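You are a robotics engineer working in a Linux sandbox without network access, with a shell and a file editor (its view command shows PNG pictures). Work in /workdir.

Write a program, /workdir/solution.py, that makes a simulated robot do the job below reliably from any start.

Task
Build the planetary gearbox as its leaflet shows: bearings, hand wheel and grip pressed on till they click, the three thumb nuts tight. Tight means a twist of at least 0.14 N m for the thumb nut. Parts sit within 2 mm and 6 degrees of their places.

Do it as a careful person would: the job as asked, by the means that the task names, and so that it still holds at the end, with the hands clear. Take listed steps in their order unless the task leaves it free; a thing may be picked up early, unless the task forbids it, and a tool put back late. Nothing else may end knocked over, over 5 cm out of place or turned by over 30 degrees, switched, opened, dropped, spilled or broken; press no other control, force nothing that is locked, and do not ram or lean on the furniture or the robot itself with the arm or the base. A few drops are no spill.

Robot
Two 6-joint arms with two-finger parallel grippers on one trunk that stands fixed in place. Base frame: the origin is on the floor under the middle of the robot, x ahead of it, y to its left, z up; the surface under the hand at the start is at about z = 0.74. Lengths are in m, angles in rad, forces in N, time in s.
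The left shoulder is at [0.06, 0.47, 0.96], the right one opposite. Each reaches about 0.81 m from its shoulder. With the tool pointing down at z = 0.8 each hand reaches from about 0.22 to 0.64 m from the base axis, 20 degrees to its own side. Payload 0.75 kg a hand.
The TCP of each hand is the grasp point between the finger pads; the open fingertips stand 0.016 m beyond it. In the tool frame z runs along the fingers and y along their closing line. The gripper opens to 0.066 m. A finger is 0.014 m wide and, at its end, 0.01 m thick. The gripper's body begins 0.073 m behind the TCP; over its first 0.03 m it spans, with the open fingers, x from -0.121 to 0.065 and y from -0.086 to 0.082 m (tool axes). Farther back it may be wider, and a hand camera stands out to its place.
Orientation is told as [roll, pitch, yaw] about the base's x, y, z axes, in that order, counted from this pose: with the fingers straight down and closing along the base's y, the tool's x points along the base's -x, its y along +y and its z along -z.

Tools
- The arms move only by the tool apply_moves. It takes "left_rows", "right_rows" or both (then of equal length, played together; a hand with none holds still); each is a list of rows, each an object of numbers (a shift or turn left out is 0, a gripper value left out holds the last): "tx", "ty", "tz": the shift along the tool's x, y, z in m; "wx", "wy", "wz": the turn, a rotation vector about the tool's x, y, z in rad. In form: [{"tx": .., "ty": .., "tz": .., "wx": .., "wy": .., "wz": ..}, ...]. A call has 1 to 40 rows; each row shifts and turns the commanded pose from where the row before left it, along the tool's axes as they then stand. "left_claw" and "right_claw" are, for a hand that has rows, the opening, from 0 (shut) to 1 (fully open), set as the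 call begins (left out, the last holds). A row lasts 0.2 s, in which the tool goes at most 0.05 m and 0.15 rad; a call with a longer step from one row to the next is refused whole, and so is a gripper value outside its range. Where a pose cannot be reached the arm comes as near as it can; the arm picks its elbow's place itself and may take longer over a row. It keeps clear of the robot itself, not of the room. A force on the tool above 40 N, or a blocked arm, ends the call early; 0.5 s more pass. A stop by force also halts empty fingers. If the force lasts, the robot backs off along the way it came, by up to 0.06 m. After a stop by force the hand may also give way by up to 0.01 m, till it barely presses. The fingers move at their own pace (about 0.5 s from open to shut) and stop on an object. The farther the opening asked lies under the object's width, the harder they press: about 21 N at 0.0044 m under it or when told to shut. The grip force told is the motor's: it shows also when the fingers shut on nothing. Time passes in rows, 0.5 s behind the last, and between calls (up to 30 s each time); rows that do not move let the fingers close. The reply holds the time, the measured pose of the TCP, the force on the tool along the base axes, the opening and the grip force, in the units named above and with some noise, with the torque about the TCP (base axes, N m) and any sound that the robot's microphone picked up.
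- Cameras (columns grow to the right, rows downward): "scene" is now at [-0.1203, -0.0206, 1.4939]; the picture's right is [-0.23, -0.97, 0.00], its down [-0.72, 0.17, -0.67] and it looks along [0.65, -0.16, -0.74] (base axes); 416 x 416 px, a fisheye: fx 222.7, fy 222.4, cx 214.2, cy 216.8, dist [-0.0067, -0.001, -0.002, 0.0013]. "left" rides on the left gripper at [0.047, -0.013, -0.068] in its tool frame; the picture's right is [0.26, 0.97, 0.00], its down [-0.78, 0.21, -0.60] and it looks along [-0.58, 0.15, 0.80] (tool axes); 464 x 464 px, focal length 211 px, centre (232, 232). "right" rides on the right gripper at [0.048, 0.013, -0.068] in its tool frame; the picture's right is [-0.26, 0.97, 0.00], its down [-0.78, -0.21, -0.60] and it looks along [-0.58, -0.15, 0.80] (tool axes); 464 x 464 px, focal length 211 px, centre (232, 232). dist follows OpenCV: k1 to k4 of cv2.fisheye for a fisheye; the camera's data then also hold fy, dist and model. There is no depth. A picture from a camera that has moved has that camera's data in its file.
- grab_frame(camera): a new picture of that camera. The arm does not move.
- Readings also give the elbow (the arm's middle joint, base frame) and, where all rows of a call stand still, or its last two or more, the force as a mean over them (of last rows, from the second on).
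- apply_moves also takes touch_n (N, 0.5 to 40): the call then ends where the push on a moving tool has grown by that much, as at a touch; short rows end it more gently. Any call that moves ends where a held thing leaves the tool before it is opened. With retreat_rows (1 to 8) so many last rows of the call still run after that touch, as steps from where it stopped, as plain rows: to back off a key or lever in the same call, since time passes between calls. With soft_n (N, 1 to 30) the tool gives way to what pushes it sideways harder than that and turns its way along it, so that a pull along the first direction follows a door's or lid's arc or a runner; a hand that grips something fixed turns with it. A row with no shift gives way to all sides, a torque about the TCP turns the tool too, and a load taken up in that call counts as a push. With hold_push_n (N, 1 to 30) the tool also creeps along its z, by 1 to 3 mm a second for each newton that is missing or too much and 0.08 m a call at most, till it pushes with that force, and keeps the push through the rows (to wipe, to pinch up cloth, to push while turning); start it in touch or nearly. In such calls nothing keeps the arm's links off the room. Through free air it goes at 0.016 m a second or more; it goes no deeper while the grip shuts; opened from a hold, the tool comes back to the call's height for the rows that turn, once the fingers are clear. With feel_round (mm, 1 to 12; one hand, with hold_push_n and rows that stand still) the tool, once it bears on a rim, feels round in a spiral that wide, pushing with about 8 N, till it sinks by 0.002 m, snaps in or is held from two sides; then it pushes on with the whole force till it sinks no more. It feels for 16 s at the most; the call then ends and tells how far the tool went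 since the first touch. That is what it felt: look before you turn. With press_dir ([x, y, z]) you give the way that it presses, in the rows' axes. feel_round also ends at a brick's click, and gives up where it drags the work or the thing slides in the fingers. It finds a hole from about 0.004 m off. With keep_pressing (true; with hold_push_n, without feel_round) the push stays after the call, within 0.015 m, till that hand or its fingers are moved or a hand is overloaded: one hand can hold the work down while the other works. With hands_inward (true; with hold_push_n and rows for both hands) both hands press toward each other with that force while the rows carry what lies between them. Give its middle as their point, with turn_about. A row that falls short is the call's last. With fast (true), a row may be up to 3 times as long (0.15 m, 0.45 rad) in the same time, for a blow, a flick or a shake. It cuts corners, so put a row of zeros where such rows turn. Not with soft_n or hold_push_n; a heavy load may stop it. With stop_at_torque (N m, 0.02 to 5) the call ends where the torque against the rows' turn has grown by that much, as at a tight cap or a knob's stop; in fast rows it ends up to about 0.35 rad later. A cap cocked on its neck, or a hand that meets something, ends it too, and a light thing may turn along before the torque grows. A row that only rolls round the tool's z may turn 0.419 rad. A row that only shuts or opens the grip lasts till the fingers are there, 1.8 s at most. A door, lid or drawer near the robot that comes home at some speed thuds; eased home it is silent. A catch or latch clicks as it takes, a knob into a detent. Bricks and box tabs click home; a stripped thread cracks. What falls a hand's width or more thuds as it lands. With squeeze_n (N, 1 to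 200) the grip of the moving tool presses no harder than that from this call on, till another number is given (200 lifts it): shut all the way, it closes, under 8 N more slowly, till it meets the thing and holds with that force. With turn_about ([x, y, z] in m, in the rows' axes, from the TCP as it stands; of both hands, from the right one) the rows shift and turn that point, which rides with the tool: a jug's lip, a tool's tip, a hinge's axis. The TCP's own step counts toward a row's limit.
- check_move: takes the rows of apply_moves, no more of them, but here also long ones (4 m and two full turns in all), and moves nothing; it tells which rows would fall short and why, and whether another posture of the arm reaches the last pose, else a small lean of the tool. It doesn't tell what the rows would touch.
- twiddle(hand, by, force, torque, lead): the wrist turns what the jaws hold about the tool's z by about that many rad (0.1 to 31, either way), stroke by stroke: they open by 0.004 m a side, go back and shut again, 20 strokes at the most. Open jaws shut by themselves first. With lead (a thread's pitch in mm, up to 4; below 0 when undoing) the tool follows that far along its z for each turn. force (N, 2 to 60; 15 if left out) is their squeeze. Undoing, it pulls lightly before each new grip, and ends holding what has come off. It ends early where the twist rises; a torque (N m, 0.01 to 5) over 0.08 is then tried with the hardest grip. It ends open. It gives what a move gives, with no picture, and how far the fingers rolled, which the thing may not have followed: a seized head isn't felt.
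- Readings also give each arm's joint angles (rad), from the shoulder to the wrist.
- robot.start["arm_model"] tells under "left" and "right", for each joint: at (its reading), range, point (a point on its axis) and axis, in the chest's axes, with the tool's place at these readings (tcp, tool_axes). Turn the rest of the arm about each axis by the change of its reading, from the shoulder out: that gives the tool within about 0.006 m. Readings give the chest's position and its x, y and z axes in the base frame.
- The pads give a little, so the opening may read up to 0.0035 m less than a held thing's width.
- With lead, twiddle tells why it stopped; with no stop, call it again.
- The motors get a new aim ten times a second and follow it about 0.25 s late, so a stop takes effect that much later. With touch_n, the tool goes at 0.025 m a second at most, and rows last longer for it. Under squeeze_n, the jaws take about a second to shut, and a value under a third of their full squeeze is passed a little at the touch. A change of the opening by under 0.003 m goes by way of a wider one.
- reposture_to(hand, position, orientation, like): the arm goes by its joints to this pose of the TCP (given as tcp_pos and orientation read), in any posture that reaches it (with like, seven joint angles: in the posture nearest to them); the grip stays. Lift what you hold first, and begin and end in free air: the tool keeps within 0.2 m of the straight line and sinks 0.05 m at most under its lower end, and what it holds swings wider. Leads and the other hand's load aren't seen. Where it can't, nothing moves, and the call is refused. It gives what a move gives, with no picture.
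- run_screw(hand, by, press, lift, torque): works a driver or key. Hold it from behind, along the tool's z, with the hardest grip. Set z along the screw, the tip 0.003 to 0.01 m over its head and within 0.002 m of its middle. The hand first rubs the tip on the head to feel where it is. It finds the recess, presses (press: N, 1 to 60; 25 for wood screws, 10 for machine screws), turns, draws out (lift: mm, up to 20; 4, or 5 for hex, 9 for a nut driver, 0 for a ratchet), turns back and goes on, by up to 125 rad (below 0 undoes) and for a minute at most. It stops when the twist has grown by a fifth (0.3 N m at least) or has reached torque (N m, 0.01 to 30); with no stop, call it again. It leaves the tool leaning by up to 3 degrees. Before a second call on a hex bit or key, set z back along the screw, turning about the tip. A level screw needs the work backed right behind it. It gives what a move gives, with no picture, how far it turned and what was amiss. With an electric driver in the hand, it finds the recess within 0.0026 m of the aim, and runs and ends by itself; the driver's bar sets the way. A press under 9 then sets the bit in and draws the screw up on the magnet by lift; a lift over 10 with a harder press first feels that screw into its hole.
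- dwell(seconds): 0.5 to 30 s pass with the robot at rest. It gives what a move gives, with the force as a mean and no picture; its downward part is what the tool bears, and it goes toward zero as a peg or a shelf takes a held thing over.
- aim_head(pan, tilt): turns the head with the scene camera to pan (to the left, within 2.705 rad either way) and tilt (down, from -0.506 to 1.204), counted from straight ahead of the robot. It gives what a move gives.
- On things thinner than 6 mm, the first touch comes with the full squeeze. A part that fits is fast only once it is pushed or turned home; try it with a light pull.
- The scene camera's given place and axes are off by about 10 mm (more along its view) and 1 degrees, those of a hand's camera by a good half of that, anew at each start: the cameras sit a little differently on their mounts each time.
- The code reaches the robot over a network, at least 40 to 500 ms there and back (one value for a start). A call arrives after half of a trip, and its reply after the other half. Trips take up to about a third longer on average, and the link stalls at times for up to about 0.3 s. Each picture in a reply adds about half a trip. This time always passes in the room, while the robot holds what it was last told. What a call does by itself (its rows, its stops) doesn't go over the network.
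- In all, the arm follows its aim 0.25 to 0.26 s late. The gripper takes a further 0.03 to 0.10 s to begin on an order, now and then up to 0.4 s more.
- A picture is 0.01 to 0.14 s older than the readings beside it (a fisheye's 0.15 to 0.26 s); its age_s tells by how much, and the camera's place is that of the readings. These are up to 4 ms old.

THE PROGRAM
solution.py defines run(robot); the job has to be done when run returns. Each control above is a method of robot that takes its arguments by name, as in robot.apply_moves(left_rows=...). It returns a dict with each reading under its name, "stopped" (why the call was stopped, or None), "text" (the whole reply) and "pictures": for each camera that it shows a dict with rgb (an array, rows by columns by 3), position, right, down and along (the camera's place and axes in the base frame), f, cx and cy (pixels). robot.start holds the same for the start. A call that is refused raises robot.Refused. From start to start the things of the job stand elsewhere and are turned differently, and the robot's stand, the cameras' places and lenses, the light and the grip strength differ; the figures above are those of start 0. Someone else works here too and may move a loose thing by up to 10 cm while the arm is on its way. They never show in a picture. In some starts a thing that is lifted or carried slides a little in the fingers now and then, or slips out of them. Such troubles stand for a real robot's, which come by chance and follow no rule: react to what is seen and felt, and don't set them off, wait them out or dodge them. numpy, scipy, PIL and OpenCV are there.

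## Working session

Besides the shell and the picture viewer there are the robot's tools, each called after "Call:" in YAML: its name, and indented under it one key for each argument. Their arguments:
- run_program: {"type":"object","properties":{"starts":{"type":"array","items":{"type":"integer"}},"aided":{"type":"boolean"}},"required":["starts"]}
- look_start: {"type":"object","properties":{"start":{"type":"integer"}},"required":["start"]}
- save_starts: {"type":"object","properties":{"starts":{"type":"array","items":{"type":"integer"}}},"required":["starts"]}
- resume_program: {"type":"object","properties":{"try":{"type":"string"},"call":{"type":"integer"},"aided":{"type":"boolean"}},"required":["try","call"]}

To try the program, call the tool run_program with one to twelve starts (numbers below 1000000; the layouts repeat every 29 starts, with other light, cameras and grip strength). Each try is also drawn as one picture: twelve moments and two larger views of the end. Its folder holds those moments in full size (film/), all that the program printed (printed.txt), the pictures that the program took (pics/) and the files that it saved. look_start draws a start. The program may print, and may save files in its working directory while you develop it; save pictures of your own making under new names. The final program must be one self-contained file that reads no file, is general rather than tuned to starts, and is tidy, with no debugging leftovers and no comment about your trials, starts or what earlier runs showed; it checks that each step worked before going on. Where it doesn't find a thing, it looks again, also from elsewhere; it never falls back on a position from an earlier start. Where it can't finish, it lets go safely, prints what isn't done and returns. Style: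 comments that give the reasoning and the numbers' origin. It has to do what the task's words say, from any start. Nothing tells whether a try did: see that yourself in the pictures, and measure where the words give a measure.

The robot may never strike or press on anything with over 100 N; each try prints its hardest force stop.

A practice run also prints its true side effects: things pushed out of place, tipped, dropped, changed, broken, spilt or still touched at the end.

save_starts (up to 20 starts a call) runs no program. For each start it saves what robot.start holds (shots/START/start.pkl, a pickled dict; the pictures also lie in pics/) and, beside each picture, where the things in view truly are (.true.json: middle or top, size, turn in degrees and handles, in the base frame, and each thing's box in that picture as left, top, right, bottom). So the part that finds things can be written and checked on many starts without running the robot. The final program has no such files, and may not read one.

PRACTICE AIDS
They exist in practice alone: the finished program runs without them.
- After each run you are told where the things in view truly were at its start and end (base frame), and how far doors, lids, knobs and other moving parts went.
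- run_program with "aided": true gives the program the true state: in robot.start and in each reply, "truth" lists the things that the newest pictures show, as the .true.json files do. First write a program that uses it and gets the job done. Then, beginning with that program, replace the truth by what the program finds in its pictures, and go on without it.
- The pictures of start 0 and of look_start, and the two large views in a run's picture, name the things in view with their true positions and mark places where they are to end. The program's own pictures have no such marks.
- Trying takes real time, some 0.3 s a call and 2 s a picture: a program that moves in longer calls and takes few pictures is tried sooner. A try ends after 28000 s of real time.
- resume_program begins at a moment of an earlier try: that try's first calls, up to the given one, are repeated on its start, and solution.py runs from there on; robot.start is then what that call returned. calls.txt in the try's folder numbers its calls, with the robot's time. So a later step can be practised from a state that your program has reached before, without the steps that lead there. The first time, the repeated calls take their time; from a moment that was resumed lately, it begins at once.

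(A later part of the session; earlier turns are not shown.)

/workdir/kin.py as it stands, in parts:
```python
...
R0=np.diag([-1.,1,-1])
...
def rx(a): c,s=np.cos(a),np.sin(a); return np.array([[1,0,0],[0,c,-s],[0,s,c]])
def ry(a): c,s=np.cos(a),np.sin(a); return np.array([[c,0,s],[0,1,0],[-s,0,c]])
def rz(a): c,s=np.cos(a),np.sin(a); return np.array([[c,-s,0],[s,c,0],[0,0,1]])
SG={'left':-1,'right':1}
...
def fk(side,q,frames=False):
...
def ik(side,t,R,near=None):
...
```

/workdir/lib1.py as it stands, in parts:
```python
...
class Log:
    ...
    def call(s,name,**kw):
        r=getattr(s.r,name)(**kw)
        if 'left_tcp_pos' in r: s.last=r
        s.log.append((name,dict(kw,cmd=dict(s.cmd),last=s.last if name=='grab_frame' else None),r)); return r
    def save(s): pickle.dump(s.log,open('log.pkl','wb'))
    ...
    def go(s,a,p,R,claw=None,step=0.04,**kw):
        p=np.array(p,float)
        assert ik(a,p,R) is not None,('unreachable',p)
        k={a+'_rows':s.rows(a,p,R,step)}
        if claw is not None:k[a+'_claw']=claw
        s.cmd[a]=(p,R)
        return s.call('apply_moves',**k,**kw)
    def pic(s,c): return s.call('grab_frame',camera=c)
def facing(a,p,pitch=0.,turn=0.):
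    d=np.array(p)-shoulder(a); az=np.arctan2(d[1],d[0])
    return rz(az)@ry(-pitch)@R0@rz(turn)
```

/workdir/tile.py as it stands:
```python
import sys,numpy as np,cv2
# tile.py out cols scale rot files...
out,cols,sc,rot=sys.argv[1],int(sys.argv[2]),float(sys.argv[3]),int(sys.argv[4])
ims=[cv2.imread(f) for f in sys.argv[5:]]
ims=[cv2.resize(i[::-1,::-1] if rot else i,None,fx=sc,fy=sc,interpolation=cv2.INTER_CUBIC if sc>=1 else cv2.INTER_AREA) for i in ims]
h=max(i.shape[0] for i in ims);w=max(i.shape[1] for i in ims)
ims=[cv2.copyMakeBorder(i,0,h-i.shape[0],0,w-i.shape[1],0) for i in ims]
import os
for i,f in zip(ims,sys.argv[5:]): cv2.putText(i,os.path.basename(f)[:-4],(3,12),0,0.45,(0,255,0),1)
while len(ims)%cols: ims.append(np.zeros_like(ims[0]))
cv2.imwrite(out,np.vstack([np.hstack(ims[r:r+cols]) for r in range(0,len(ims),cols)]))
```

Call:
run_program:
  starts: [0]
  aided: true

```text
start 0: the program crashed; ended at 4 s after 2 calls; force stops 0; side effects: none; picture: runs/006_start0/film.png
truly, at the start (base frame, m): gearbox base middle [0.337, 0.11, 0.778], turned -1.0 degrees; sun gear middle [0.359, 0.411, 0.782], turned -165.0 degrees; planet gear middle [0.498, -0.356, 0.747], turned -103.0 degrees; planet gear middle [0.317, -0.112, 0.755], turned 61.0 degrees; planet gear middle [0.32, -0.041, 0.755], turned 6.0 degrees; ring gear middle [0.488, 0.398, 0.755], turned 21.0 degrees; three-armed carrier middle [0.536, 0.051, 0.753], turned 113.0 degrees; spacer middle [0.395, 0.252, 0.756], turned 24.0 degrees; spacer middle [0.494, -0.198, 0.756], turned 85.0 degrees; spacer middle [0.532, -0.127, 0.756], turned -100.0 degrees; spacer middle [0.439, -0.023, 0.756], turned 71.0 degrees; ball bearing middle [0.405, -0.034, 0.758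], turned -89.0 degrees; ball bearing middle [0.405, -0.09, 0.758], turned -89.0 degrees; ball bearing middle [0.406, -0.146, 0.758], turned -89.0 degrees; ball bearing middle [0.407, -0.202, 0.758], turned -89.0 degrees; thumb nut middle [0.442, 0.256, 0.755], turned 124.0 degrees
truly, at the end (base frame, m): gearbox base middle [0.337, 0.11, 0.778], turned -1.0 degrees; sun gear middle [0.359, 0.411, 0.782], turned -165.0 degrees; planet gear middle [0.498, -0.356, 0.747], turned -103.0 degrees; planet gear middle [0.317, -0.112, 0.755], turned 61.0 degrees; planet gear middle [0.32, -0.041, 0.755], turned 6.0 degrees; ring gear middle [0.488, 0.398, 0.755], turned 21.0 degrees; three-armed carrier middle [0.536, 0.051, 0.753], turned 113.0 degrees; spacer middle [0.395, 0.252, 0.756], turned 24.0 degrees; spacer middle [0.494, -0.198, 0.756], turned 85.0 degrees; spacer middle [0.532, -0.127, 0.756], turned -100.0 degrees; spacer middle [0.439, -0.023, 0.756], turned 71.0 degrees; ball bearing middle [0.405, -0.034, 0.758], turned -89.0 degrees; thumb nut middle [0.442, 0.256, 0.755], turned 124.0 degrees; thumb nut middle [0.302, 0.425, 0.755], turned -122.0 degrees; thumb nut middle [0.299, 0.274, 0.755], turned -89.0 degrees; hand wheel middle [0.551, 0.164, 0.759], turned 157.0 degrees
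Traceback (most recent call last):
  File "solution.py", line 17, in run
    look('left','base',[0.337,0.11],VH)
    ~~~~^^^^^^^^^^^^^^^^^^^^^^^^^^^^^^^
  File "solution.py", line 10, in look
    R=facing(a,c,pit,turn); u=-R[:,0].copy(); u[2]=0; u/=np.linalg.norm(u)
  File "/workdir/lib1.py", line 33, in facing
    d=np.array(p)-shoulder(a); az=np.arctan2(d[1],d[0])
      ~~~~~~~~~~~^~~~~~~~~~~~
ValueError: operands could not be broadcast together with shapes (2,) (3,)
```

```bash
cd /workdir && sed -i 's/d=np.array(p)-shoulder(a); az/d=np.array(p)[:2]-shoulder(a)[:2]; az/' lib1.py
```

```text
(no output)
```

Call:
run_program:
  starts: [0]
  aided: true

```text
start 0: the program ran to its end; ended at 173 s after 118 calls; force stops 0; side effects: none; picture: runs/007_start0/film.png
truly, at the start (base frame, m): gearbox base middle [0.337, 0.11, 0.778], turned -1.0 degrees; sun gear middle [0.359, 0.411, 0.782], turned -165.0 degrees; planet gear middle [0.498, -0.356, 0.747], turned -103.0 degrees; planet gear middle [0.317, -0.112, 0.755], turned 61.0 degrees; planet gear middle [0.32, -0.041, 0.755], turned 6.0 degrees; ring gear middle [0.488, 0.398, 0.755], turned 21.0 degrees; three-armed carrier middle [0.536, 0.051, 0.753], turned 113.0 degrees; spacer middle [0.395, 0.252, 0.756], turned 24.0 degrees; spacer middle [0.494, -0.198, 0.756], turned 85.0 degrees; spacer middle [0.532, -0.127, 0.756], turned -100.0 degrees; spacer middle [0.439, -0.023, 0.756], turned 71.0 degrees; ball bearing middle [0.405, -0.034, 0.758], turned -89.0 degrees; ball bearing middle [0.405, -0.09, 0.758], turned -89.0 degrees; ball bearing middle [0.406, -0.146, 0.758], turned -89.0 degrees; ball bearing middle [0.407, -0.202, 0.758], turned -89.0 degrees;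 thumb nut middle [0.442, 0.256, 0.755], turned 124.0 degrees
truly, at the end (base frame, m): gearbox base middle [0.337, 0.11, 0.778], turned -1.0 degrees; sun gear middle [0.359, 0.411, 0.782], turned -165.0 degrees; planet gear middle [0.498, -0.356, 0.747], turned -103.0 degrees; planet gear middle [0.317, -0.112, 0.755], turned 61.0 degrees; planet gear middle [0.32, -0.041, 0.755], turned 6.0 degrees; ring gear middle [0.488, 0.398, 0.755], turned 21.0 degrees; three-armed carrier middle [0.536, 0.051, 0.753], turned 113.0 degrees; thumb nut middle [0.302, 0.425, 0.755], turned -122.0 degrees; thumb nut middle [0.299, 0.274, 0.755], turned -89.0 degrees; hand wheel middle [0.551, 0.164, 0.759], turned 157.0 degrees; crank grip middle [0.657, -0.068, 0.748], turned -52.0 degrees; gearbox leaflet middle [0.773, 0.138, 0.873], turned -85.0 degrees; gearbox kit board middle [0.434, 0.091, 0.749], turned -89.0 degrees
base 6 0.105 0 0 None
base 10 0.1 0.0 1.2 None
base 14 0.07 0.6 0 None
base 18 0.16 0 0 None
sun 23 0.105 0 0 None
sun 27 0.1 0.0 1.2 None
sun 31 0.065 0.6 0 None
nut 36 0.055 0 0 None
nut 40 0.045 0.55 0 None
nut 45 0.055 0 0 None
nut 49 0.045 0.55 0 None
ring 54 0.09 0 0 None
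ring 58 0.05 0.55 0 None
wheel 63 0.06 0 0 None
wheel 67 0.06 0.55 0 None
carrier 72 0.06 0.35 0 None
carrier 76 0.05 0.55 0 None
planet 82 0.055 0 0 None
planet 86 0.045 0.55 0 None
bearing 91 0.055 0 0 None
bearing 95 0.045 0.55 0 None
spacer 100 0.055 0 0 None
spacer 104 0.045 0.55 0 None
grip 109 0.04 0.7 0 None
grip 113 0.04 0.7 0.5 None
grip 117 0.04 0.7 -0.5 None
```

```bash
cd /workdir && python3 tile.py v/a.png 6 0.5 1 $(ls runs/007_start0/pics/*.png | tail -n +4)
```

```text
(no output)
```

View /workdir/v/a.png

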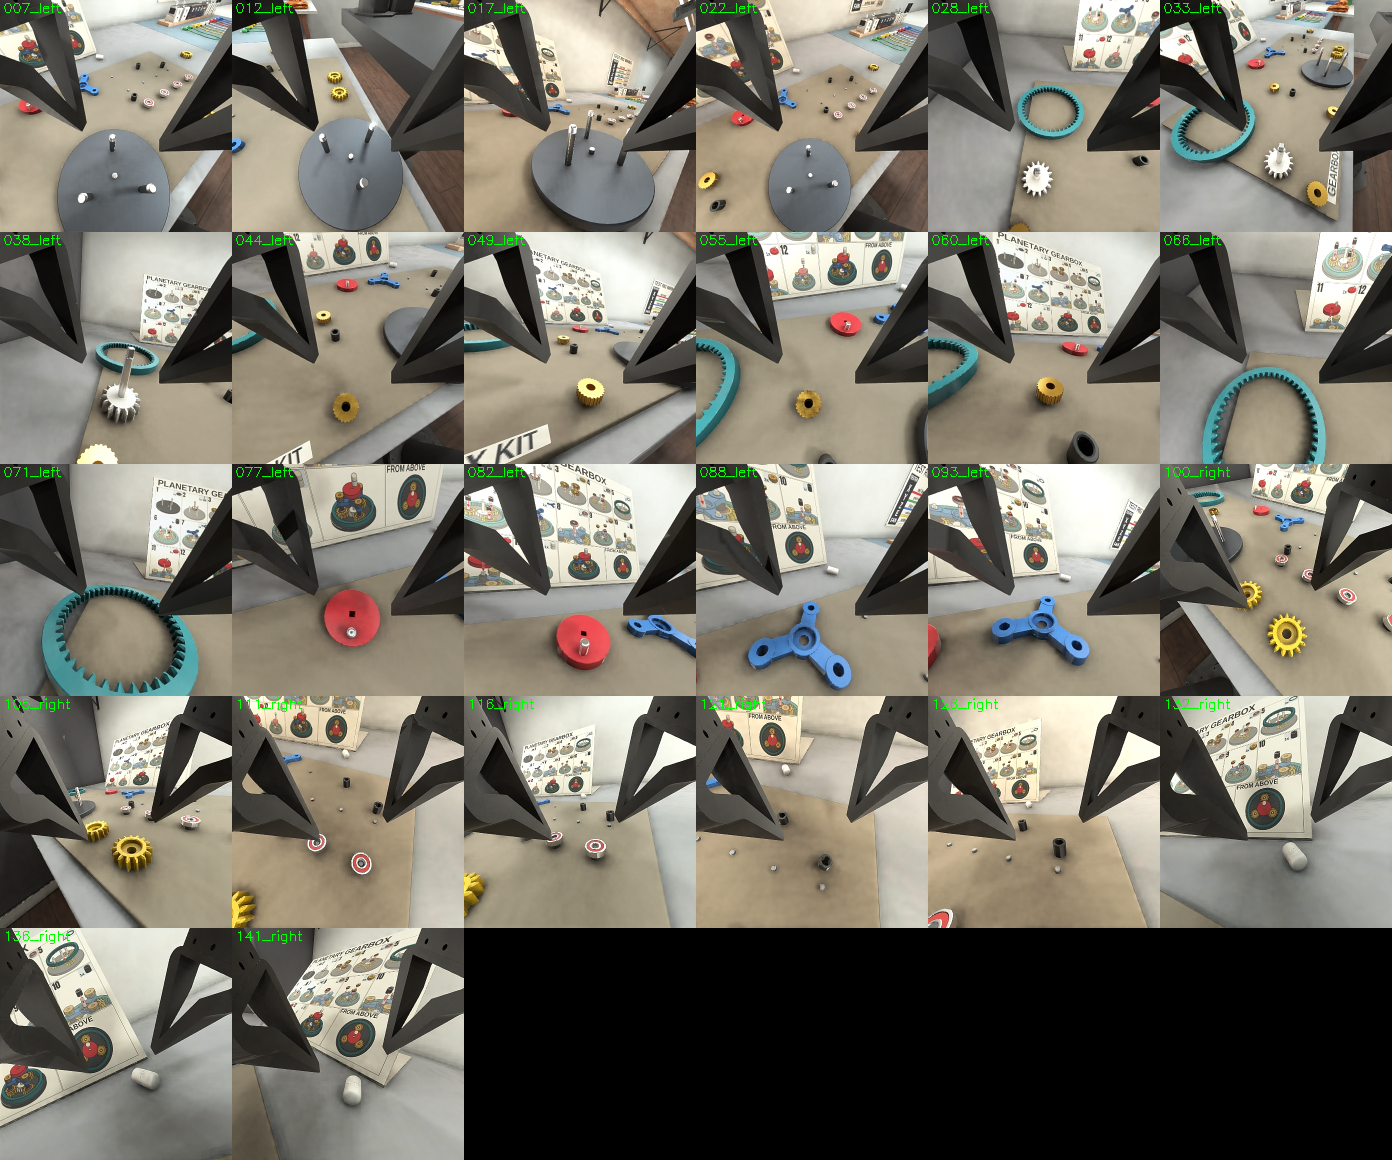

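```bash
cd /workdir && cat > crop.py <<'E'
import sys,cv2,numpy as np,glob
# crop.py out dir cols size n:cx:cy:half ...   (coords in the 180deg-rotated picture)
out,d,cols,S=sys.argv[1],sys.argv[2],int(sys.argv[3]),int(sys.argv[4])
ims=[]
for a in sys.argv[5:]:
    n,cx,cy,h=a.split(':');cx,cy,h=int(cx),int(cy),int(h)
    im=cv2.imread(glob.glob(f'{d}/{n}_*.png')[0] if '_' not in n else f'{d}/{n}.png')[::-1,::-1]
    im=cv2.copyMakeBorder(im,200,200,200,200,0)[200+cy-h:200+cy+h,200+cx-h:200+cx+h]
    im=cv2.resize(im,(S,S),interpolation=cv2.INTER_LANCZOS4);cv2.putText(im,n,(3,12),0,0.45,(0,255,0),1);ims.append(im)
while len(ims)%cols: ims.append(np.zeros_like(ims[0]))
cv2.imwrite(out,np.vstack([np.hstack(ims[r:r+cols]) for r in range(0,len(ims),cols)]))
E
python3 crop.py v/a.png runs/007_start0/pics 4 350 017:235:280:65 007:235:340:90 038:245:305:85 033:235:320:50 044:228:350:40 049:254:320:40 077:240:305:68 082:240:355:68 088:205:365:110 100:255:342:52 105:264:310:52 116:260:305:32 111:258:335:32 121:256:330:28 126:262:305:28 141:240:325:40
```

```text
(no output)
```

View /workdir/v/a.png

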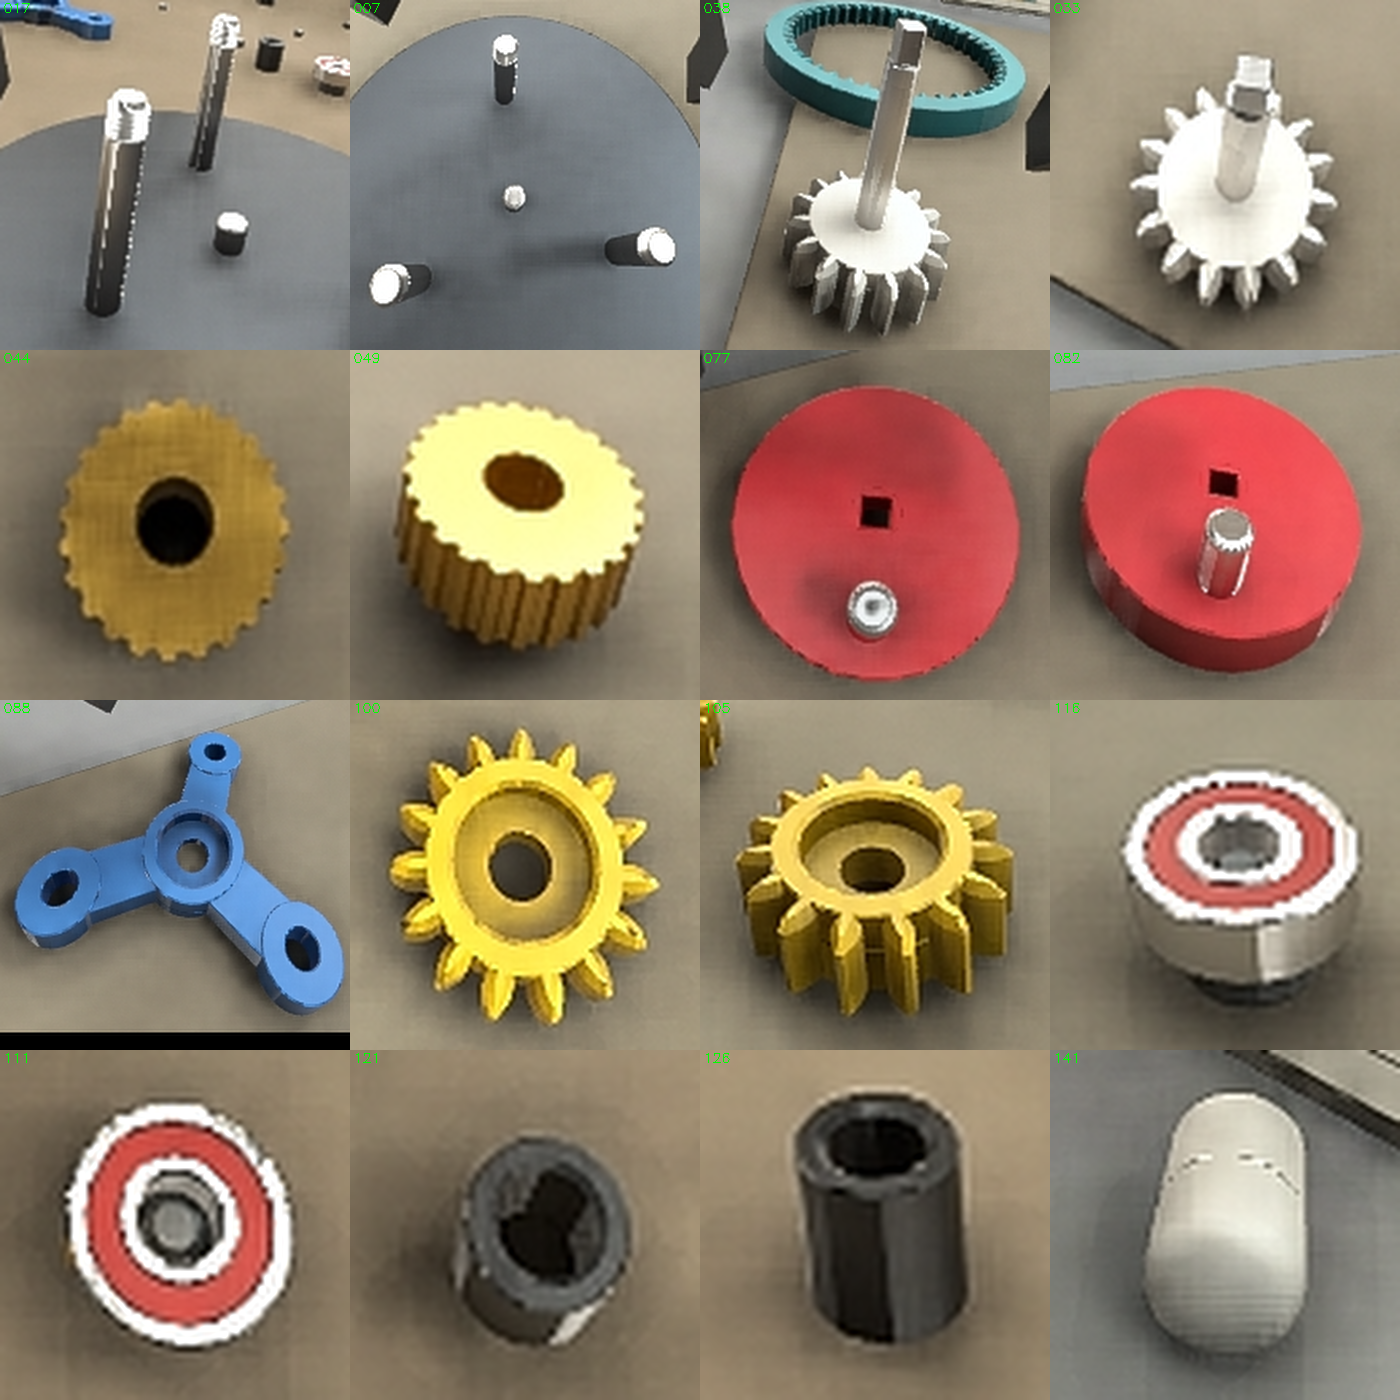

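```bash
cd /workdir
python3 - <<'E'
import pickle
log=pickle.load(open('/workdir/runs/007_start0/log.pkl','rb'))
seen={}
for n,k,r in log:
    for t in r.get('truth',[]): seen[t['name']]=t
for t in seen.values(): print({k:v for k,v in t.items() if k!='box'})
print([ (i,len(r.get('truth',[]))) for i,(n,k,r) in enumerate(log)][:12])
E
cat > solution.py <<'E'
import sys,time,os
sys.path.insert(0,'/workdir')
from lib1 import *
def run(robot):
    g=Log(robot); k=int(os.getcwd().split('start')[-1]); rng=np.random.default_rng(k)
    T=robot.start['truth']
    base=np.array([t for t in T if t['name']=='gearbox base'][0]['centre'])
    for a in SG:
        p=np.array([0.33,-0.36*SG[a],0.98]); g.go(a,p,facing(a,p,0.3))
    for a in SG:
        # fingers at several openings, against the light wall
        p=np.array([0.5,-0.3*SG[a],1.05]); R=rz(-0.1)@ry(-0.75)@R0; g.go(a,p,R)
        for c in (1,0.7,0.4,0.15,0):
            g.go(a,p,R,claw=c); g.call('dwell',seconds=0.6); g.pic(a)
        p=np.array([0.33,-0.36*SG[a],0.98]); g.go(a,p,facing(a,p,0.3),claw=1)
    for a in SG:
        n=0
        for tries in range(5000):
            if n>=24: break
            pit=rng.uniform(-0.15,0.6); turn=rng.uniform(-1.6,1.6)
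            Rb=facing(a,base,pit,0); R=Rb@rx(rng.uniform(-.2,.2))@rz(turn)
            ray=R@np.array([-0.25,0.07*-SG[a],0.96])+rng.normal(size=3)*0.08
            d=rng.uniform(0.17,0.25)
            cam=base-ray*d; p=cam-R@np.array([0.047,0.013*SG[a],-0.068])
            q=ik(a,p,R)
            if q is None or p[2]<0.855 or q[2]<0.45 or abs(q[5])>2.8 or q[4]<0.3 or -R[2,0]*0.121*-1+p[2]-0.073*R[2,2]<0.86: continue
            g.go(a,p,R); g.call('dwell',seconds=0.5); g.pic(a); n+=1
            if n%4==0:   # small moves: do readings and camera agree?
                for j in range(2):
                    q=q+rng.normal(size=6)*0.012; g.go(a,*fk(a,q)); g.call('dwell',seconds=0.5); g.pic(a)
        p=np.array([0.33,-0.36*SG[a],0.98]); g.go(a,p,facing(a,p,0.3))
    g.save()
E
```

```text
{'name': 'gearbox base', 'centre': [0.337, 0.11, 0.778], 'size': [0.15, 0.15, 0.061], 'yaw': -1.0, 'tilt': 0, 'foot_top_z': [0.748, 0.809]}
{'name': 'sun gear', 'centre': [0.359, 0.411, 0.782], 'size': [0.042, 0.042, 0.068], 'yaw': -165.0, 'tilt': 0, 'foot_top_z': [0.748, 0.816]}
{'name': 'planet gear', 'centre': [0.32, -0.041, 0.755], 'size': [0.042, 0.042, 0.014], 'yaw': 6.0, 'tilt': 0, 'foot_top_z': [0.748, 0.762]}
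{'name': 'ring gear', 'centre': [0.488, 0.398, 0.755], 'size': [0.136, 0.135, 0.014], 'yaw': 21.0, 'tilt': 0, 'foot_top_z': [0.748, 0.762]}
{'name': 'three-armed carrier', 'centre': [0.536, 0.051, 0.753], 'size': [0.086, 0.077, 0.01], 'yaw': 113.0, 'tilt': 0, 'foot_top_z': [0.748, 0.758]}
{'name': 'spacer', 'centre': [0.532, -0.127, 0.756], 'size': [0.014, 0.014, 0.016], 'yaw': -100.0, 'tilt': 0, 'foot_top_z': [0.748, 0.764]}
{'name': 'ball bearing', 'centre': [0.406, -0.146, 0.758], 'size': [0.022, 0.022, 0.007], 'yaw': -89.0, 'tilt': 0, 'foot_top_z': [0.755, 0.762]}
{'name': 'thumb nut', 'centre': [0.299, 0.274, 0.755], 'size': [0.025, 0.025, 0.014], 'yaw': -89.0, 'tilt': 0, 'foot_top_z': [0.748, 0.762]}
{'name': 'hand wheel', 'centre': [0.551, 0.164, 0.759], 'size': [0.054, 0.054, 0.022], 'yaw': 157.0, 'tilt': 0, 'foot_top_z': [0.748, 0.77]}
{'name': 'crank grip', 'centre': [0.657, -0.068, 0.748], 'size': [0.016, 0.016, 0.025], 'yaw': -52.0, 'tilt': 90, 'foot_top_z': [0.738, 0.758]}
{'name': 'gearbox kit board', 'centre': [0.434, 0.091, 0.749], 'size': [0.7, 0.32, 0.019], 'yaw': -89.0, 'tilt': 0, 'foot_top_z': [0.74, 0.759]}
{'name': 'gearbox leaflet', 'centre': [0.773, 0.138, 0.873], 'size': [0.42, 0.193, 0.265], 'yaw': -85.0, 'tilt': 0, 'foot_top_z': [0.74, 1.005]}
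[(0, 16), (1, 16), (2, 16), (3, 16), (4, 16), (5, 16), (6, 16), (7, 16), (8, 16), (9, 16), (10, 16), (11, 16)]
```

Call:
run_program:
  starts: [1,5,8,12]
  aided: true

```text
start 1: the program ran to its end; ended at 244 s after 254 calls; force stops 0; side effects: none; picture: runs/008_start1/film.png
truly, at the start (base frame, m): gearbox base middle [0.348, 0.022, 0.778], turned 83.0 degrees; sun gear middle [0.312, 0.276, 0.782], turned -4.0 degrees; planet gear middle [0.284, -0.167, 0.755], turned -148.0 degrees; planet gear middle [0.448, -0.361, 0.751], turned -63.0 degrees; planet gear middle [0.373, -0.351, 0.753], turned 96.0 degrees; ring gear middle [0.532, 0.245, 0.755], turned -157.0 degrees; three-armed carrier middle [0.514, -0.093, 0.753], turned 78.0 degrees; spacer middle [0.349, -0.252, 0.756], turned 152.0 degrees; spacer middle [0.555, 0.068, 0.756], turned -107.0 degrees; spacer middle [0.339, -0.188, 0.756], turned -73.0 degrees; ball bearing middle [0.41, -0.12, 0.758], turned -90.0 degrees; ball bearing middle [0.41, -0.176, 0.758], turned -90.0 degrees; ball bearing middle [0.41, -0.232, 0.758], turned -90.0 degrees; ball bearing middle [0.41, -0.288, 0.758], turned -90.0 degrees; thumb nut middle [0.548, 0.008, 0.755], turned 84.0 degrees; thumb nut middle [0.283, 0.35, 0.755], turned -92.0 degrees
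truly, at the end (base frame, m): gearbox base middle [0.348, 0.022, 0.778], turned 83.0 degrees; sun gear middle [0.312, 0.276, 0.782], turned -4.0 degrees; planet gear middle [0.284, -0.167, 0.755], turned -148.0 degrees; planet gear middle [0.448, -0.361, 0.751], turned -63.0 degrees; planet gear middle [0.373, -0.351, 0.753], turned 96.0 degrees; ring gear middle [0.532, 0.245, 0.755], turned -157.0 degrees; three-armed carrier middle [0.514, -0.093, 0.753], turned 78.0 degrees; spacer middle [0.349, -0.252, 0.756], turned 152.0 degrees; spacer middle [0.339, -0.188, 0.756], turned -73.0 degrees; spacer middle [0.514, -0.361, 0.748], turned 99.0 degrees; ball bearing middle [0.41, -0.12, 0.758], turned -90.0 degrees; ball bearing middle [0.41, -0.176, 0.758], turned -90.0 degrees; ball bearing middle [0.41, -0.232, 0.758], turned -90.0 degrees; ball bearing middle [0.41, -0.288, 0.758], turned -90.0 degrees; hand wheel middle [0.4, 0.255, 0.759], turned -90.0 degrees; crank grip middle [0.506, -0.184, 0.76], turned 176.0 degrees

start 5: the program ran to its end; ended at 349 s after 254 calls; force stops 0; side effects: none; picture: runs/008_start5/film.png
truly, at the start (base frame, m): gearbox base middle [0.338, 0.007, 0.778], turned 86.0 degrees; sun gear middle [0.299, 0.331, 0.782], turned -160.0 degrees; planet gear middle [0.495, 0.067, 0.755], turned 84.0 degrees; planet gear middle [0.341, -0.351, 0.753], turned 12.0 degrees; planet gear middle [0.566, -0.188, 0.755], turned 68.0 degrees; ring gear middle [0.52, 0.269, 0.755], turned -173.0 degrees; three-armed carrier middle [0.312, 0.178, 0.753], turned 179.0 degrees; spacer middle [0.537, -0.357, 0.747], turned 177.0 degrees; spacer middle [0.262, -0.241, 0.748], turned -57.0 degrees; spacer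 middle [0.3, -0.23, 0.756], turned -12.0 degrees; ball bearing middle [0.41, -0.12, 0.758], turned -90.0 degrees; ball bearing middle [0.41, -0.176, 0.758], turned -90.0 degrees; ball bearing middle [0.41, -0.232, 0.758], turned -90.0 degrees; ball bearing middle [0.41, -0.288, 0.758], turned -90.0 degrees; thumb nut middle [0.395, 0.137, 0.755], turned -14.0 degrees; thumb nut middle [0.389, 0.346, 0.755], turned 80.0 degrees
truly, at the end (base frame, m): gearbox base middle [0.338, 0.007, 0.778], turned 86.0 degrees; sun gear middle [0.299, 0.331, 0.782], turned -160.0 degrees; planet gear middle [0.495, 0.067, 0.755], turned 84.0 degrees; planet gear middle [0.341, -0.351, 0.753], turned 12.0 degrees; planet gear middle [0.566, -0.188, 0.755], turned 68.0 degrees; ring gear middle [0.52, 0.269, 0.755], turned -173.0 degrees; three-armed carrier middle [0.312, 0.178, 0.753], turned 179.0 degrees; spacer middle [0.537, -0.357, 0.747], turned 177.0 degrees; spacer middle [0.262, -0.241, 0.748], turned -57.0 degrees; spacer middle [0.515, -0.044, 0.756], turned 52.0 degrees; spacer middle [0.3, -0.23, 0.756], turned -12.0 degrees; ball bearing middle [0.41, -0.12, 0.758], turned -90.0 degrees; ball bearing middle [0.41, -0.176, 0.758], turned -90.0 degrees; ball bearing middle [0.41, -0.232, 0.758], turned -90.0 degrees; ball bearing middle [0.41, -0.288, 0.758], turned -90.0 degrees; thumb nut middle [0.395, 0.137, 0.755], turned -14.0 degrees

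start 8: the program ran to its end; ended at 285 s after 254 calls; force stops 0; side effects: none; picture: runs/008_start8/film.png
truly, at the start (base frame, m): gearbox base middle [0.394, -0.003, 0.778], turned -90.0 degrees; sun gear middle [0.335, 0.123, 0.782], turned -4.0 degrees; planet gear middle [0.45, -0.366, 0.752], turned -5.0 degrees; planet gear middle [0.33, -0.366, 0.752], turned 30.0 degrees; planet gear middle [0.553, -0.309, 0.755], turned -11.0 degrees; ring gear middle [0.547, 0.204, 0.755], turned -78.0 degrees; three-armed carrier middle [0.568, -0.056, 0.753], turned -171.0 degrees; spacer middle [0.265, -0.225, 0.748], turned 12.0 degrees; spacer middle [0.404, -0.345, 0.756], turned -28.0 degrees; spacer middle [0.308, -0.309, 0.756], turned 111.0 degrees; spacer middle [0.263, -0.281, 0.748], turned 108.0 degrees; ball bearing middle [0.42, -0.128, 0.758], turned -90.0 degrees; ball bearing middle [0.42, -0.184, 0.758], turned -90.0 degrees; ball bearing middle [0.42, -0.24, 0.758], turned -90.0 degrees; ball bearing middle [0.421, -0.296, 0.758], turned -90.0 degrees; thumb nut middle [0.27, 0.205, 0.747], turned -95.0 degrees
truly, at the end (base frame, m): gearbox base middle [0.394, -0.003, 0.778], turned -90.0 degrees; sun gear middle [0.335, 0.123, 0.782], turned -4.0 degrees; planet gear middle [0.45, -0.366, 0.752], turned -5.0 degrees; planet gear middle [0.33, -0.366, 0.752], turned 30.0 degrees; planet gear middle [0.553, -0.309, 0.755], turned -11.0 degrees; ring gear middle [0.547, 0.204, 0.755], turned -78.0 degrees; three-armed carrier middle [0.568, -0.056, 0.753], turned -171.0 degrees; spacer middle [0.404, -0.345, 0.756], turned -28.0 degrees; spacer middle [0.308, -0.309, 0.756], turned 111.0 degrees; ball bearing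 middle [0.42, -0.128, 0.758], turned -90.0 degrees; ball bearing middle [0.42, -0.184, 0.758], turned -90.0 degrees; ball bearing middle [0.42, -0.24, 0.758], turned -90.0 degrees; ball bearing middle [0.421, -0.296, 0.758], turned -90.0 degrees; thumb nut middle [0.271, 0.042, 0.747], turned 11.0 degrees; hand wheel middle [0.358, 0.354, 0.758], turned -22.0 degrees; crank grip middle [0.544, -0.223, 0.76], turned 162.0 degrees

start 12: the program ran to its end; ended at 277 s after 254 calls; force stops 0; side effects: none; picture: runs/008_start12/film.png
truly, at the start (base frame, m): gearbox base middle [0.358, 0.05, 0.778], turned -15.0 degrees; sun gear middle [0.263, 0.189, 0.778], turned -161.0 degrees; planet gear middle [0.27, -0.141, 0.752], turned -82.0 degrees; planet gear middle [0.593, -0.034, 0.755], turned -22.0 degrees; planet gear middle [0.564, -0.114, 0.755], turned -175.0 degrees; ring gear middle [0.543, 0.315, 0.755], turned -107.0 degrees; three-armed carrier middle [0.506, 0.085, 0.753], turned -95.0 degrees; spacer middle [0.361, -0.246, 0.756], turned 101.0 degrees; spacer middle [0.33, -0.219, 0.756], turned 69.0 degrees; spacer middle [0.616, 0.11, 0.748], turned 140.0 degrees; spacer middle [0.615, 0.033, 0.748], turned -104.0 degrees; ball bearing middle [0.41, -0.07, 0.758], turned -90.0 degrees; ball bearing middle [0.41, -0.126, 0.758], turned -90.0 degrees; ball bearing middle [0.41, -0.182, 0.758], turned -90.0 degrees; ball bearing middle [0.41, -0.238, 0.758], turned -90.0 degrees; thumb nut middle [0.351, 0.214, 0.755], turned -40.0 degrees
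truly, at the end (base frame, m): gearbox base middle [0.358, 0.05, 0.778], turned -15.0 degrees; sun gear middle [0.263, 0.189, 0.778], turned -161.0 degrees; planet gear middle [0.27, -0.141, 0.752], turned -82.0 degrees; planet gear middle [0.593, -0.034, 0.755], turned -22.0 degrees; planet gear middle [0.564, -0.114, 0.755], turned -175.0 degrees; ring gear middle [0.543, 0.315, 0.755], turned -107.0 degrees; three-armed carrier middle [0.506, 0.085, 0.753], turned -95.0 degrees; spacer middle [0.361, -0.246, 0.756], turned 101.0 degrees; spacer middle [0.33, -0.219, 0.756], turned 69.0 degrees; spacer middle [0.616, 0.11, 0.748], turned 140.0 degrees; ball bearing middle [0.41, -0.07, 0.758], turned -90.0 degrees; ball bearing middle [0.41, -0.126, 0.758], turned -90.0 degrees; ball bearing middle [0.41, -0.182, 0.758], turned -90.0 degrees; ball bearing middle [0.41, -0.238, 0.758], turned -90.0 degrees; thumb nut middle [0.42, 0.185, 0.755], turned -36.0 degrees; hand wheel middle [0.328, 0.361, 0.759], turned 104.0 degrees
```

```bash
cd /workdir; cat > data.py <<'E'
import pickle,numpy as np
from kin import *
def pics(run):
    log=pickle.load(open(f'/workdir/runs/{run}/log.pkl','rb')); out=[]
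    for i,(n,k,r) in enumerate(log):
        if n=='grab_frame':
            a=k['camera']; out.append(dict(a=a,pic=r['pictures'][a],last=k['last'],truth=r.get('truth'),i=i,cmd=k['cmd']))
    return out,log
E
python3 - <<'E'
from data import *
import cv2
P,log=pics('008_start8')
ims=[(255*(p['pic']['rgb']/255.)**0.6).astype(np.uint8)[...,::-1] for p in P[:10]]
print([p['last'][p['a']+'_grip_width'] for p in P[:10]])
cv2.imwrite('v/a.png',np.vstack([np.hstack([ims[0],ims[2],ims[4]]),np.hstack([ims[5],ims[7],ims[9]])]))
E
```

```text
[0.0661, 0.046, 0.0259, 0.0097, 0.0, 0.0661, 0.0459, 0.0261, 0.0098, 0.0]
```

View /workdir/v/a.png

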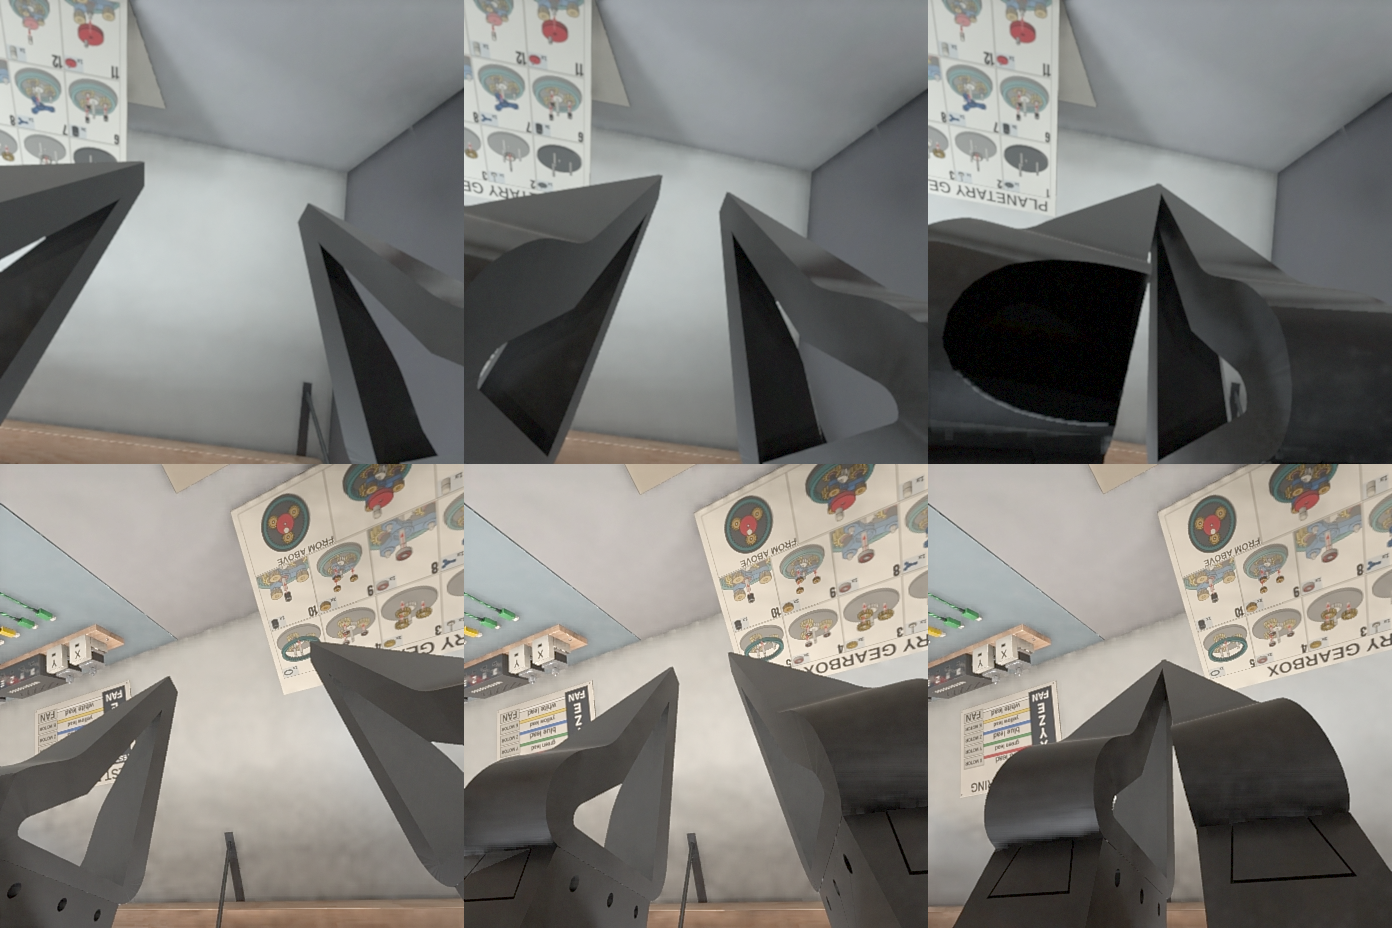

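```bash
cd /workdir && cat > fing.py <<'E'
from data import *
from scipy.optimize import least_squares
import cv2
np.set_printoptions(precision=4,suppress=True,linewidth=200)
def nominal(a):
    s=SG[a]
    Rc=np.array([[-0.2565*s,0.9665,0],[-0.775,-0.206*s,-0.5975],[-0.5775,-0.153*s,0.802]]); u,_,v=np.linalg.svd(Rc)
    return u@v,np.array([0.0478,0.0122*s,-0.0682])
def cam(a,x):
    Rc,c=nominal(a); return Rot.from_rotvec(x[:3]).as_matrix()@Rc,c+x[3:6]
def lines(m,w,sg):
    A=np.array([m[0],sg*(w/2+m[2]),0.016]);B=np.array([-m[0],sg*(w/2+m[1]),0.016+m[7]])
    return [(A,B),(B,B+0.05*np.array([m[3],sg*m[4],-1])),(A,A+0.03*np.array([m[5],sg*m[6],-1]))]
def proj(C,P):
    X=(np.atleast_2d(P)-C[1])@C[0].T; return X[:,:2]/X[:,2:]*210.9+231.5
def dist(C,l,pts):
    a,b=proj(C,np.array(l)); d=(b-a)/np.linalg.norm(b-a); return (np.atleast_2d(pts)-a)@np.array([-d[1],d[0]])
if __name__=='__main__':
  obs=[('left',.0661,-1,(143,163),(143,185),(0,428),(0,168)),('left',.0661,1,(307,204),(299,221),(351,462),(463,295)),
  ('left',.0259,-1,(197,176),None,(97,462),(0,214)),('left',.0259,1,(262,193),(256,207),(266,462),(376,290)),
  ('right',.0661,-1,(169,213),(177,228),(139,412),(50,284)),('right',.0661,1,(311,179),(312,195),(420,400),(463,194)),
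  ('right',.0261,-1,(208,203),(214,217),(202,416),(100,280)),('right',.0261,1,(265,189),None,(351,430),(380,222))]
  def res(x):
    r=[]
    for a,w,sg,A,B,I,O in obs:
        C=cam(a,x[8:14] if a=='left' else x[14:20]); L=lines(x[:8],w,sg)
        r+=list(proj(C,L[0][0])[0]-A)
        if B: r+=list(proj(C,L[0][1])[0]-B)
        r+=[dist(C,L[1],I)[0],dist(C,L[2],O)[0]]
    return np.r_[r,x[8:11]/.01,x[14:17]/.01,x[11:14]/.005,x[17:20]/.005,x[7]/.0003]
  s=least_squares(res,np.r_[0.007,0,0,-.2,0,.2,.4,0,np.zeros(12)],x_scale=0.01)
  print(s.x[:8],s.x[8:14],s.x[14:],s.fun.round(1))
E
python3 fing.py
```

```text
[ 0.0042  0.0002  0.0004 -0.302   0.0661  0.1787  0.4731 -0.    ] [ 0.0184 -0.0022  0.0159 -0.0082  0.0032  0.007 ] [-0.0173  0.0032  0.0016 -0.0015 -0.0028 -0.0034] [ 0.7 -0.7  0.6 -2.3 -4.1  3.7  0.2  1.2 -1.2 -0.1 -5.3 -3.7  0.4  0.4 -0.5  3.3  0.3  0.5 -0.9  3.3  2.2 13.9 -0.5 -0.6 -1.2 -1.7  1.3  1.  -0.1 -0.8 -0.6  0.4  4.2 -3.   0.  -0.1 -0.2  0.6  1.1
 -0.2  0.1  0.2 -5.4  2.6  1.8 -0.2  1.6 -1.7  0.3  0.2 -1.6  0.6  1.4 -0.3 -0.6 -0.7 -0.2]
```

```bash
cd /workdir && cat > ev.py <<'E'
import numpy as np,cv2
def grads(rgb):
    im=cv2.GaussianBlur(rgb.astype(np.float32),(0,0),0.6)
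    return im,cv2.Scharr(im,-1,1,0)/32,cv2.Scharr(im,-1,0,1)/32
def samp(im,uv):
    uv=uv.astype(np.float32); return cv2.remap(im,uv[...,0],uv[...,1],cv2.INTER_LINEAR,borderMode=cv2.BORDER_CONSTANT)
def find(G,uv,n,L,sig,w=None,floor=2.5,cap=12):
    s=np.arange(-L-1,L+1.1,0.5)
    P=uv[:,None]+s[None,:,None]*n[:,None]
    d=samp(G[1],P)*n[:,None,:1]+samp(G[2],P)*n[:,None,1:]
    m=np.sqrt((d*d).mean(2)) if w is None else np.maximum(d@w,0)
    pk=(m[:,1:-1]>=m[:,:-2])&(m[:,1:-1]>m[:,2:])&(m[:,1:-1]>floor)
    sc=pk*m[:,1:-1]/(m[:,1:-1]+cap)*np.exp(-0.5*(s[1:-1]/sig)**2)
    k=sc.argmax(1)+1; i=np.arange(len(k))
    k=np.clip(k,2,len(s)-3)
    a,b,c=m[i,k-2],m[i,k],m[i,k+2]
    off=s[k]+np.clip(0.5*(a-c)/np.minimum(a-2*b+c,-1e-6),-.6,.6)
    return off,np.where(sc.max(1)>0,b/(b+cap),0)
def overlay(rgb,pts,box=None,S=3,gam=0.7,cols=None):
    x0,y0,x1,y1=box or (0,0,464,464)
    im=(255*(rgb/255.)**gam).astype(np.uint8)[...,::-1]
    im=cv2.copyMakeBorder(im,300,300,300,300,0)[300+y0:300+y1,300+x0:300+x1]
    im=cv2.resize(im,None,fx=S,fy=S,interpolation=cv2.INTER_CUBIC)
    for i,P in enumerate(pts):
        for u,v in P:
            x,y=(u-x0+.5)*S-.5,(v-y0+.5)*S-.5
            if abs(x)<5000 and abs(y)<5000: cv2.circle(im,(int(x*16),int(y*16)),12,(cols or [(0,255,0),(255,0,255),(0,0,255),(255,255,0),(0,255,255)])[i%5],-1,16,4)
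    return im
E
cat > fing2.py <<'E'
from fing import *
from ev import *
def pts(m,w):
    P=[];T=[];I=[]
    for sg in (-1,1):
        for k,(a,b) in enumerate(lines(m,w,sg)):
            t=[np.linspace(.25,.75,4),np.linspace(.06,.9,24),np.linspace(.08,.62,14)][k]
            P.append(a+t[:,None]*(b-a)); T.append(np.tile((b-a)*sg*(1 if k<2 else -1),(len(t),1))); I+=[(sg,k)]*len(t)
    return np.vstack(P),np.vstack(T),np.array(I)
def uvn(C,P,T):
    uv=proj(C,P); t=proj(C,P+1e-3*T)-uv; t/=np.linalg.norm(t,axis=1)[:,None]
    return uv,np.c_[-t[:,1],t[:,0]]
m=np.array([0.0042,0.0002,0.0004,-0.302,0.0661,0.1787,0.4731,0])
cams=[]
for run in ['008_start1','008_start5','008_start8','008_start12']:
    P,log=pics(run)
    for a in SG:
        cams.append((a,[(p['last'][a+'_grip_width'],p['pic']['rgb'],grads(p['pic']['rgb'])) for p in P[:10] if p['a']==a]))
X=np.zeros((len(cams),6))
W=np.ones(3)/3
for i,(a,ims) in enumerate(cams):
    w,rgb,G=ims[0]; P,T,I=pts(m,w); best=(-1,)
    gx=cv2.GaussianBlur(G[1].mean(2),(0,0),2);gy=cv2.GaussianBlur(G[2].mean(2),(0,0),2)
    for d in np.mgrid[-14:15:1.5,-14:15:1.5,-14:15:1.5].reshape(3,-1).T*1e-3:
        uv,n=uvn(cam(a,np.r_[0,0,0,d]),P,T)
        s=np.clip(samp(gx,uv[None])[0]*n[:,0]+samp(gy,uv[None])[0]*n[:,1],-5,10).sum()
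        if s>best[0]: best=(s,d)
    X[i,3:]=best[1]
for it,(L,sig) in enumerate([(8,5),(5,3),(3,2),(2,1),(2,1)]):
    O=[]
    for i,(a,ims) in enumerate(cams):
        for w,rgb,G in ims[:3]:
            P,T,I=pts(m,w); uv,n=uvn(cam(a,X[i]),P,T); off,wt=find(G,uv,n,L,sig,W)
            if w<0.05: wt[(I[:,0]==SG[a])&(I[:,1]==0)]=0
            O.append((i,a,w,uv+off[:,None]*n,wt))
    def res(x,raw=False):
        r=[]
        for i,a,w,z,wt in O:
            P,T,I=pts(x[:8],w); uv,n=uvn(cam(a,x[8+6*i:14+6*i]),P,T); r.append(((z-uv)*n).sum(1)*(wt>0.2))
        if raw: return np.array(r)
        return np.r_[np.concatenate(r)/0.3,(x[8:].reshape(-1,6)/[.01,.01,.01,.005,.005,.005]).ravel(),x[7]/1e-5]
    s=least_squares(res,np.r_[m,X.ravel()],x_scale=0.01,loss='soft_l1'); m=s.x[:8];X=s.x[8:].reshape(-1,6)
    r=res(s.x,True); print(m,np.median(abs(r)),r.std())
print((X*1e3).round(1)); print(r.mean(0).round(1))
np.savez('fing.npz',m=m,X=X)
out=[]
for i in (4,5,0):
    a,ims=cams[i]
    out.append(np.hstack([overlay(rgb,[proj(cam(a,X[i]),pts(m,w)[0])],(110,140,350,290),2,0.5) for w,rgb,G in (ims[0],ims[2],ims[3])]))
cv2.imwrite('v/a.png',np.vstack(out))
E
python3 fing2.py
```

```text
[ 0.0049 -0.      0.0004 -0.361   0.0988  0.1698  0.5251 -0.    ] 0.1250057242930035 0.6365149641130403
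[ 0.005  -0.      0.0005 -0.3623  0.0987  0.1682  0.5168 -0.    ] 0.11152649720101938 0.3658448024550576
[ 0.005   0.      0.0005 -0.3615  0.0984  0.1674  0.5186 -0.    ] 0.10650466114350028 0.2584722744901243
[ 0.005   0.      0.0005 -0.3615  0.0984  0.1671  0.5195 -0.    ] 0.10647567462689052 0.21661339955391215
[ 0.005   0.      0.0005 -0.3612  0.0984  0.1674  0.519  -0.    ] 0.10504672448254448 0.21784521573288868
[[ -3.3 -14.5  -4.5  -4.2  -4.1  -9.4]
 [  7.6  11.1  -8.4  -3.5   0.1  -0. ]
 [  6.5 -13.4  -9.1  -1.4  -4.6  -6. ]
 [ -5.7   1.7  15.1  -2.6  -2.2   4.5]
 [ -2.   -5.2  -0.1 -10.    3.1   5.9]
 [-12.5  15.7  -1.   -1.   -1.2  -4.4]
 [ -3.9  -1.5  -2.6   0.9  -6.4  -6.3]
 [ -9.4  16.3   1.9  -5.9   2.6  -0.5]]
[ 0.2  0.1  0.  -0.1  0.   0.  -0.   0.1  0.  -0.   0.   0.  -0.   0.   0.1 -0.  -0.  -0.   0.  -0.  -0.  -0.  -0.  -0.  -0.   0.   0.  -0.  -0.1 -0.   0.1  0.   0.   0.1  0.   0.   0.   0.   0.
 -0.1 -0.1 -0.1  0.1  0.  -0.  -0.1  0.   0.   0.   0.   0.   0.   0.  -0.   0.   0.  -0.  -0.   0.  -0.  -0.  -0.   0.  -0.  -0.  -0.   0.  -0.   0.   0.  -0.1  0.   0.   0.   0.   0.  -0.   0.
  0.1  0.1  0.1  0.   0.1  0. ]
```

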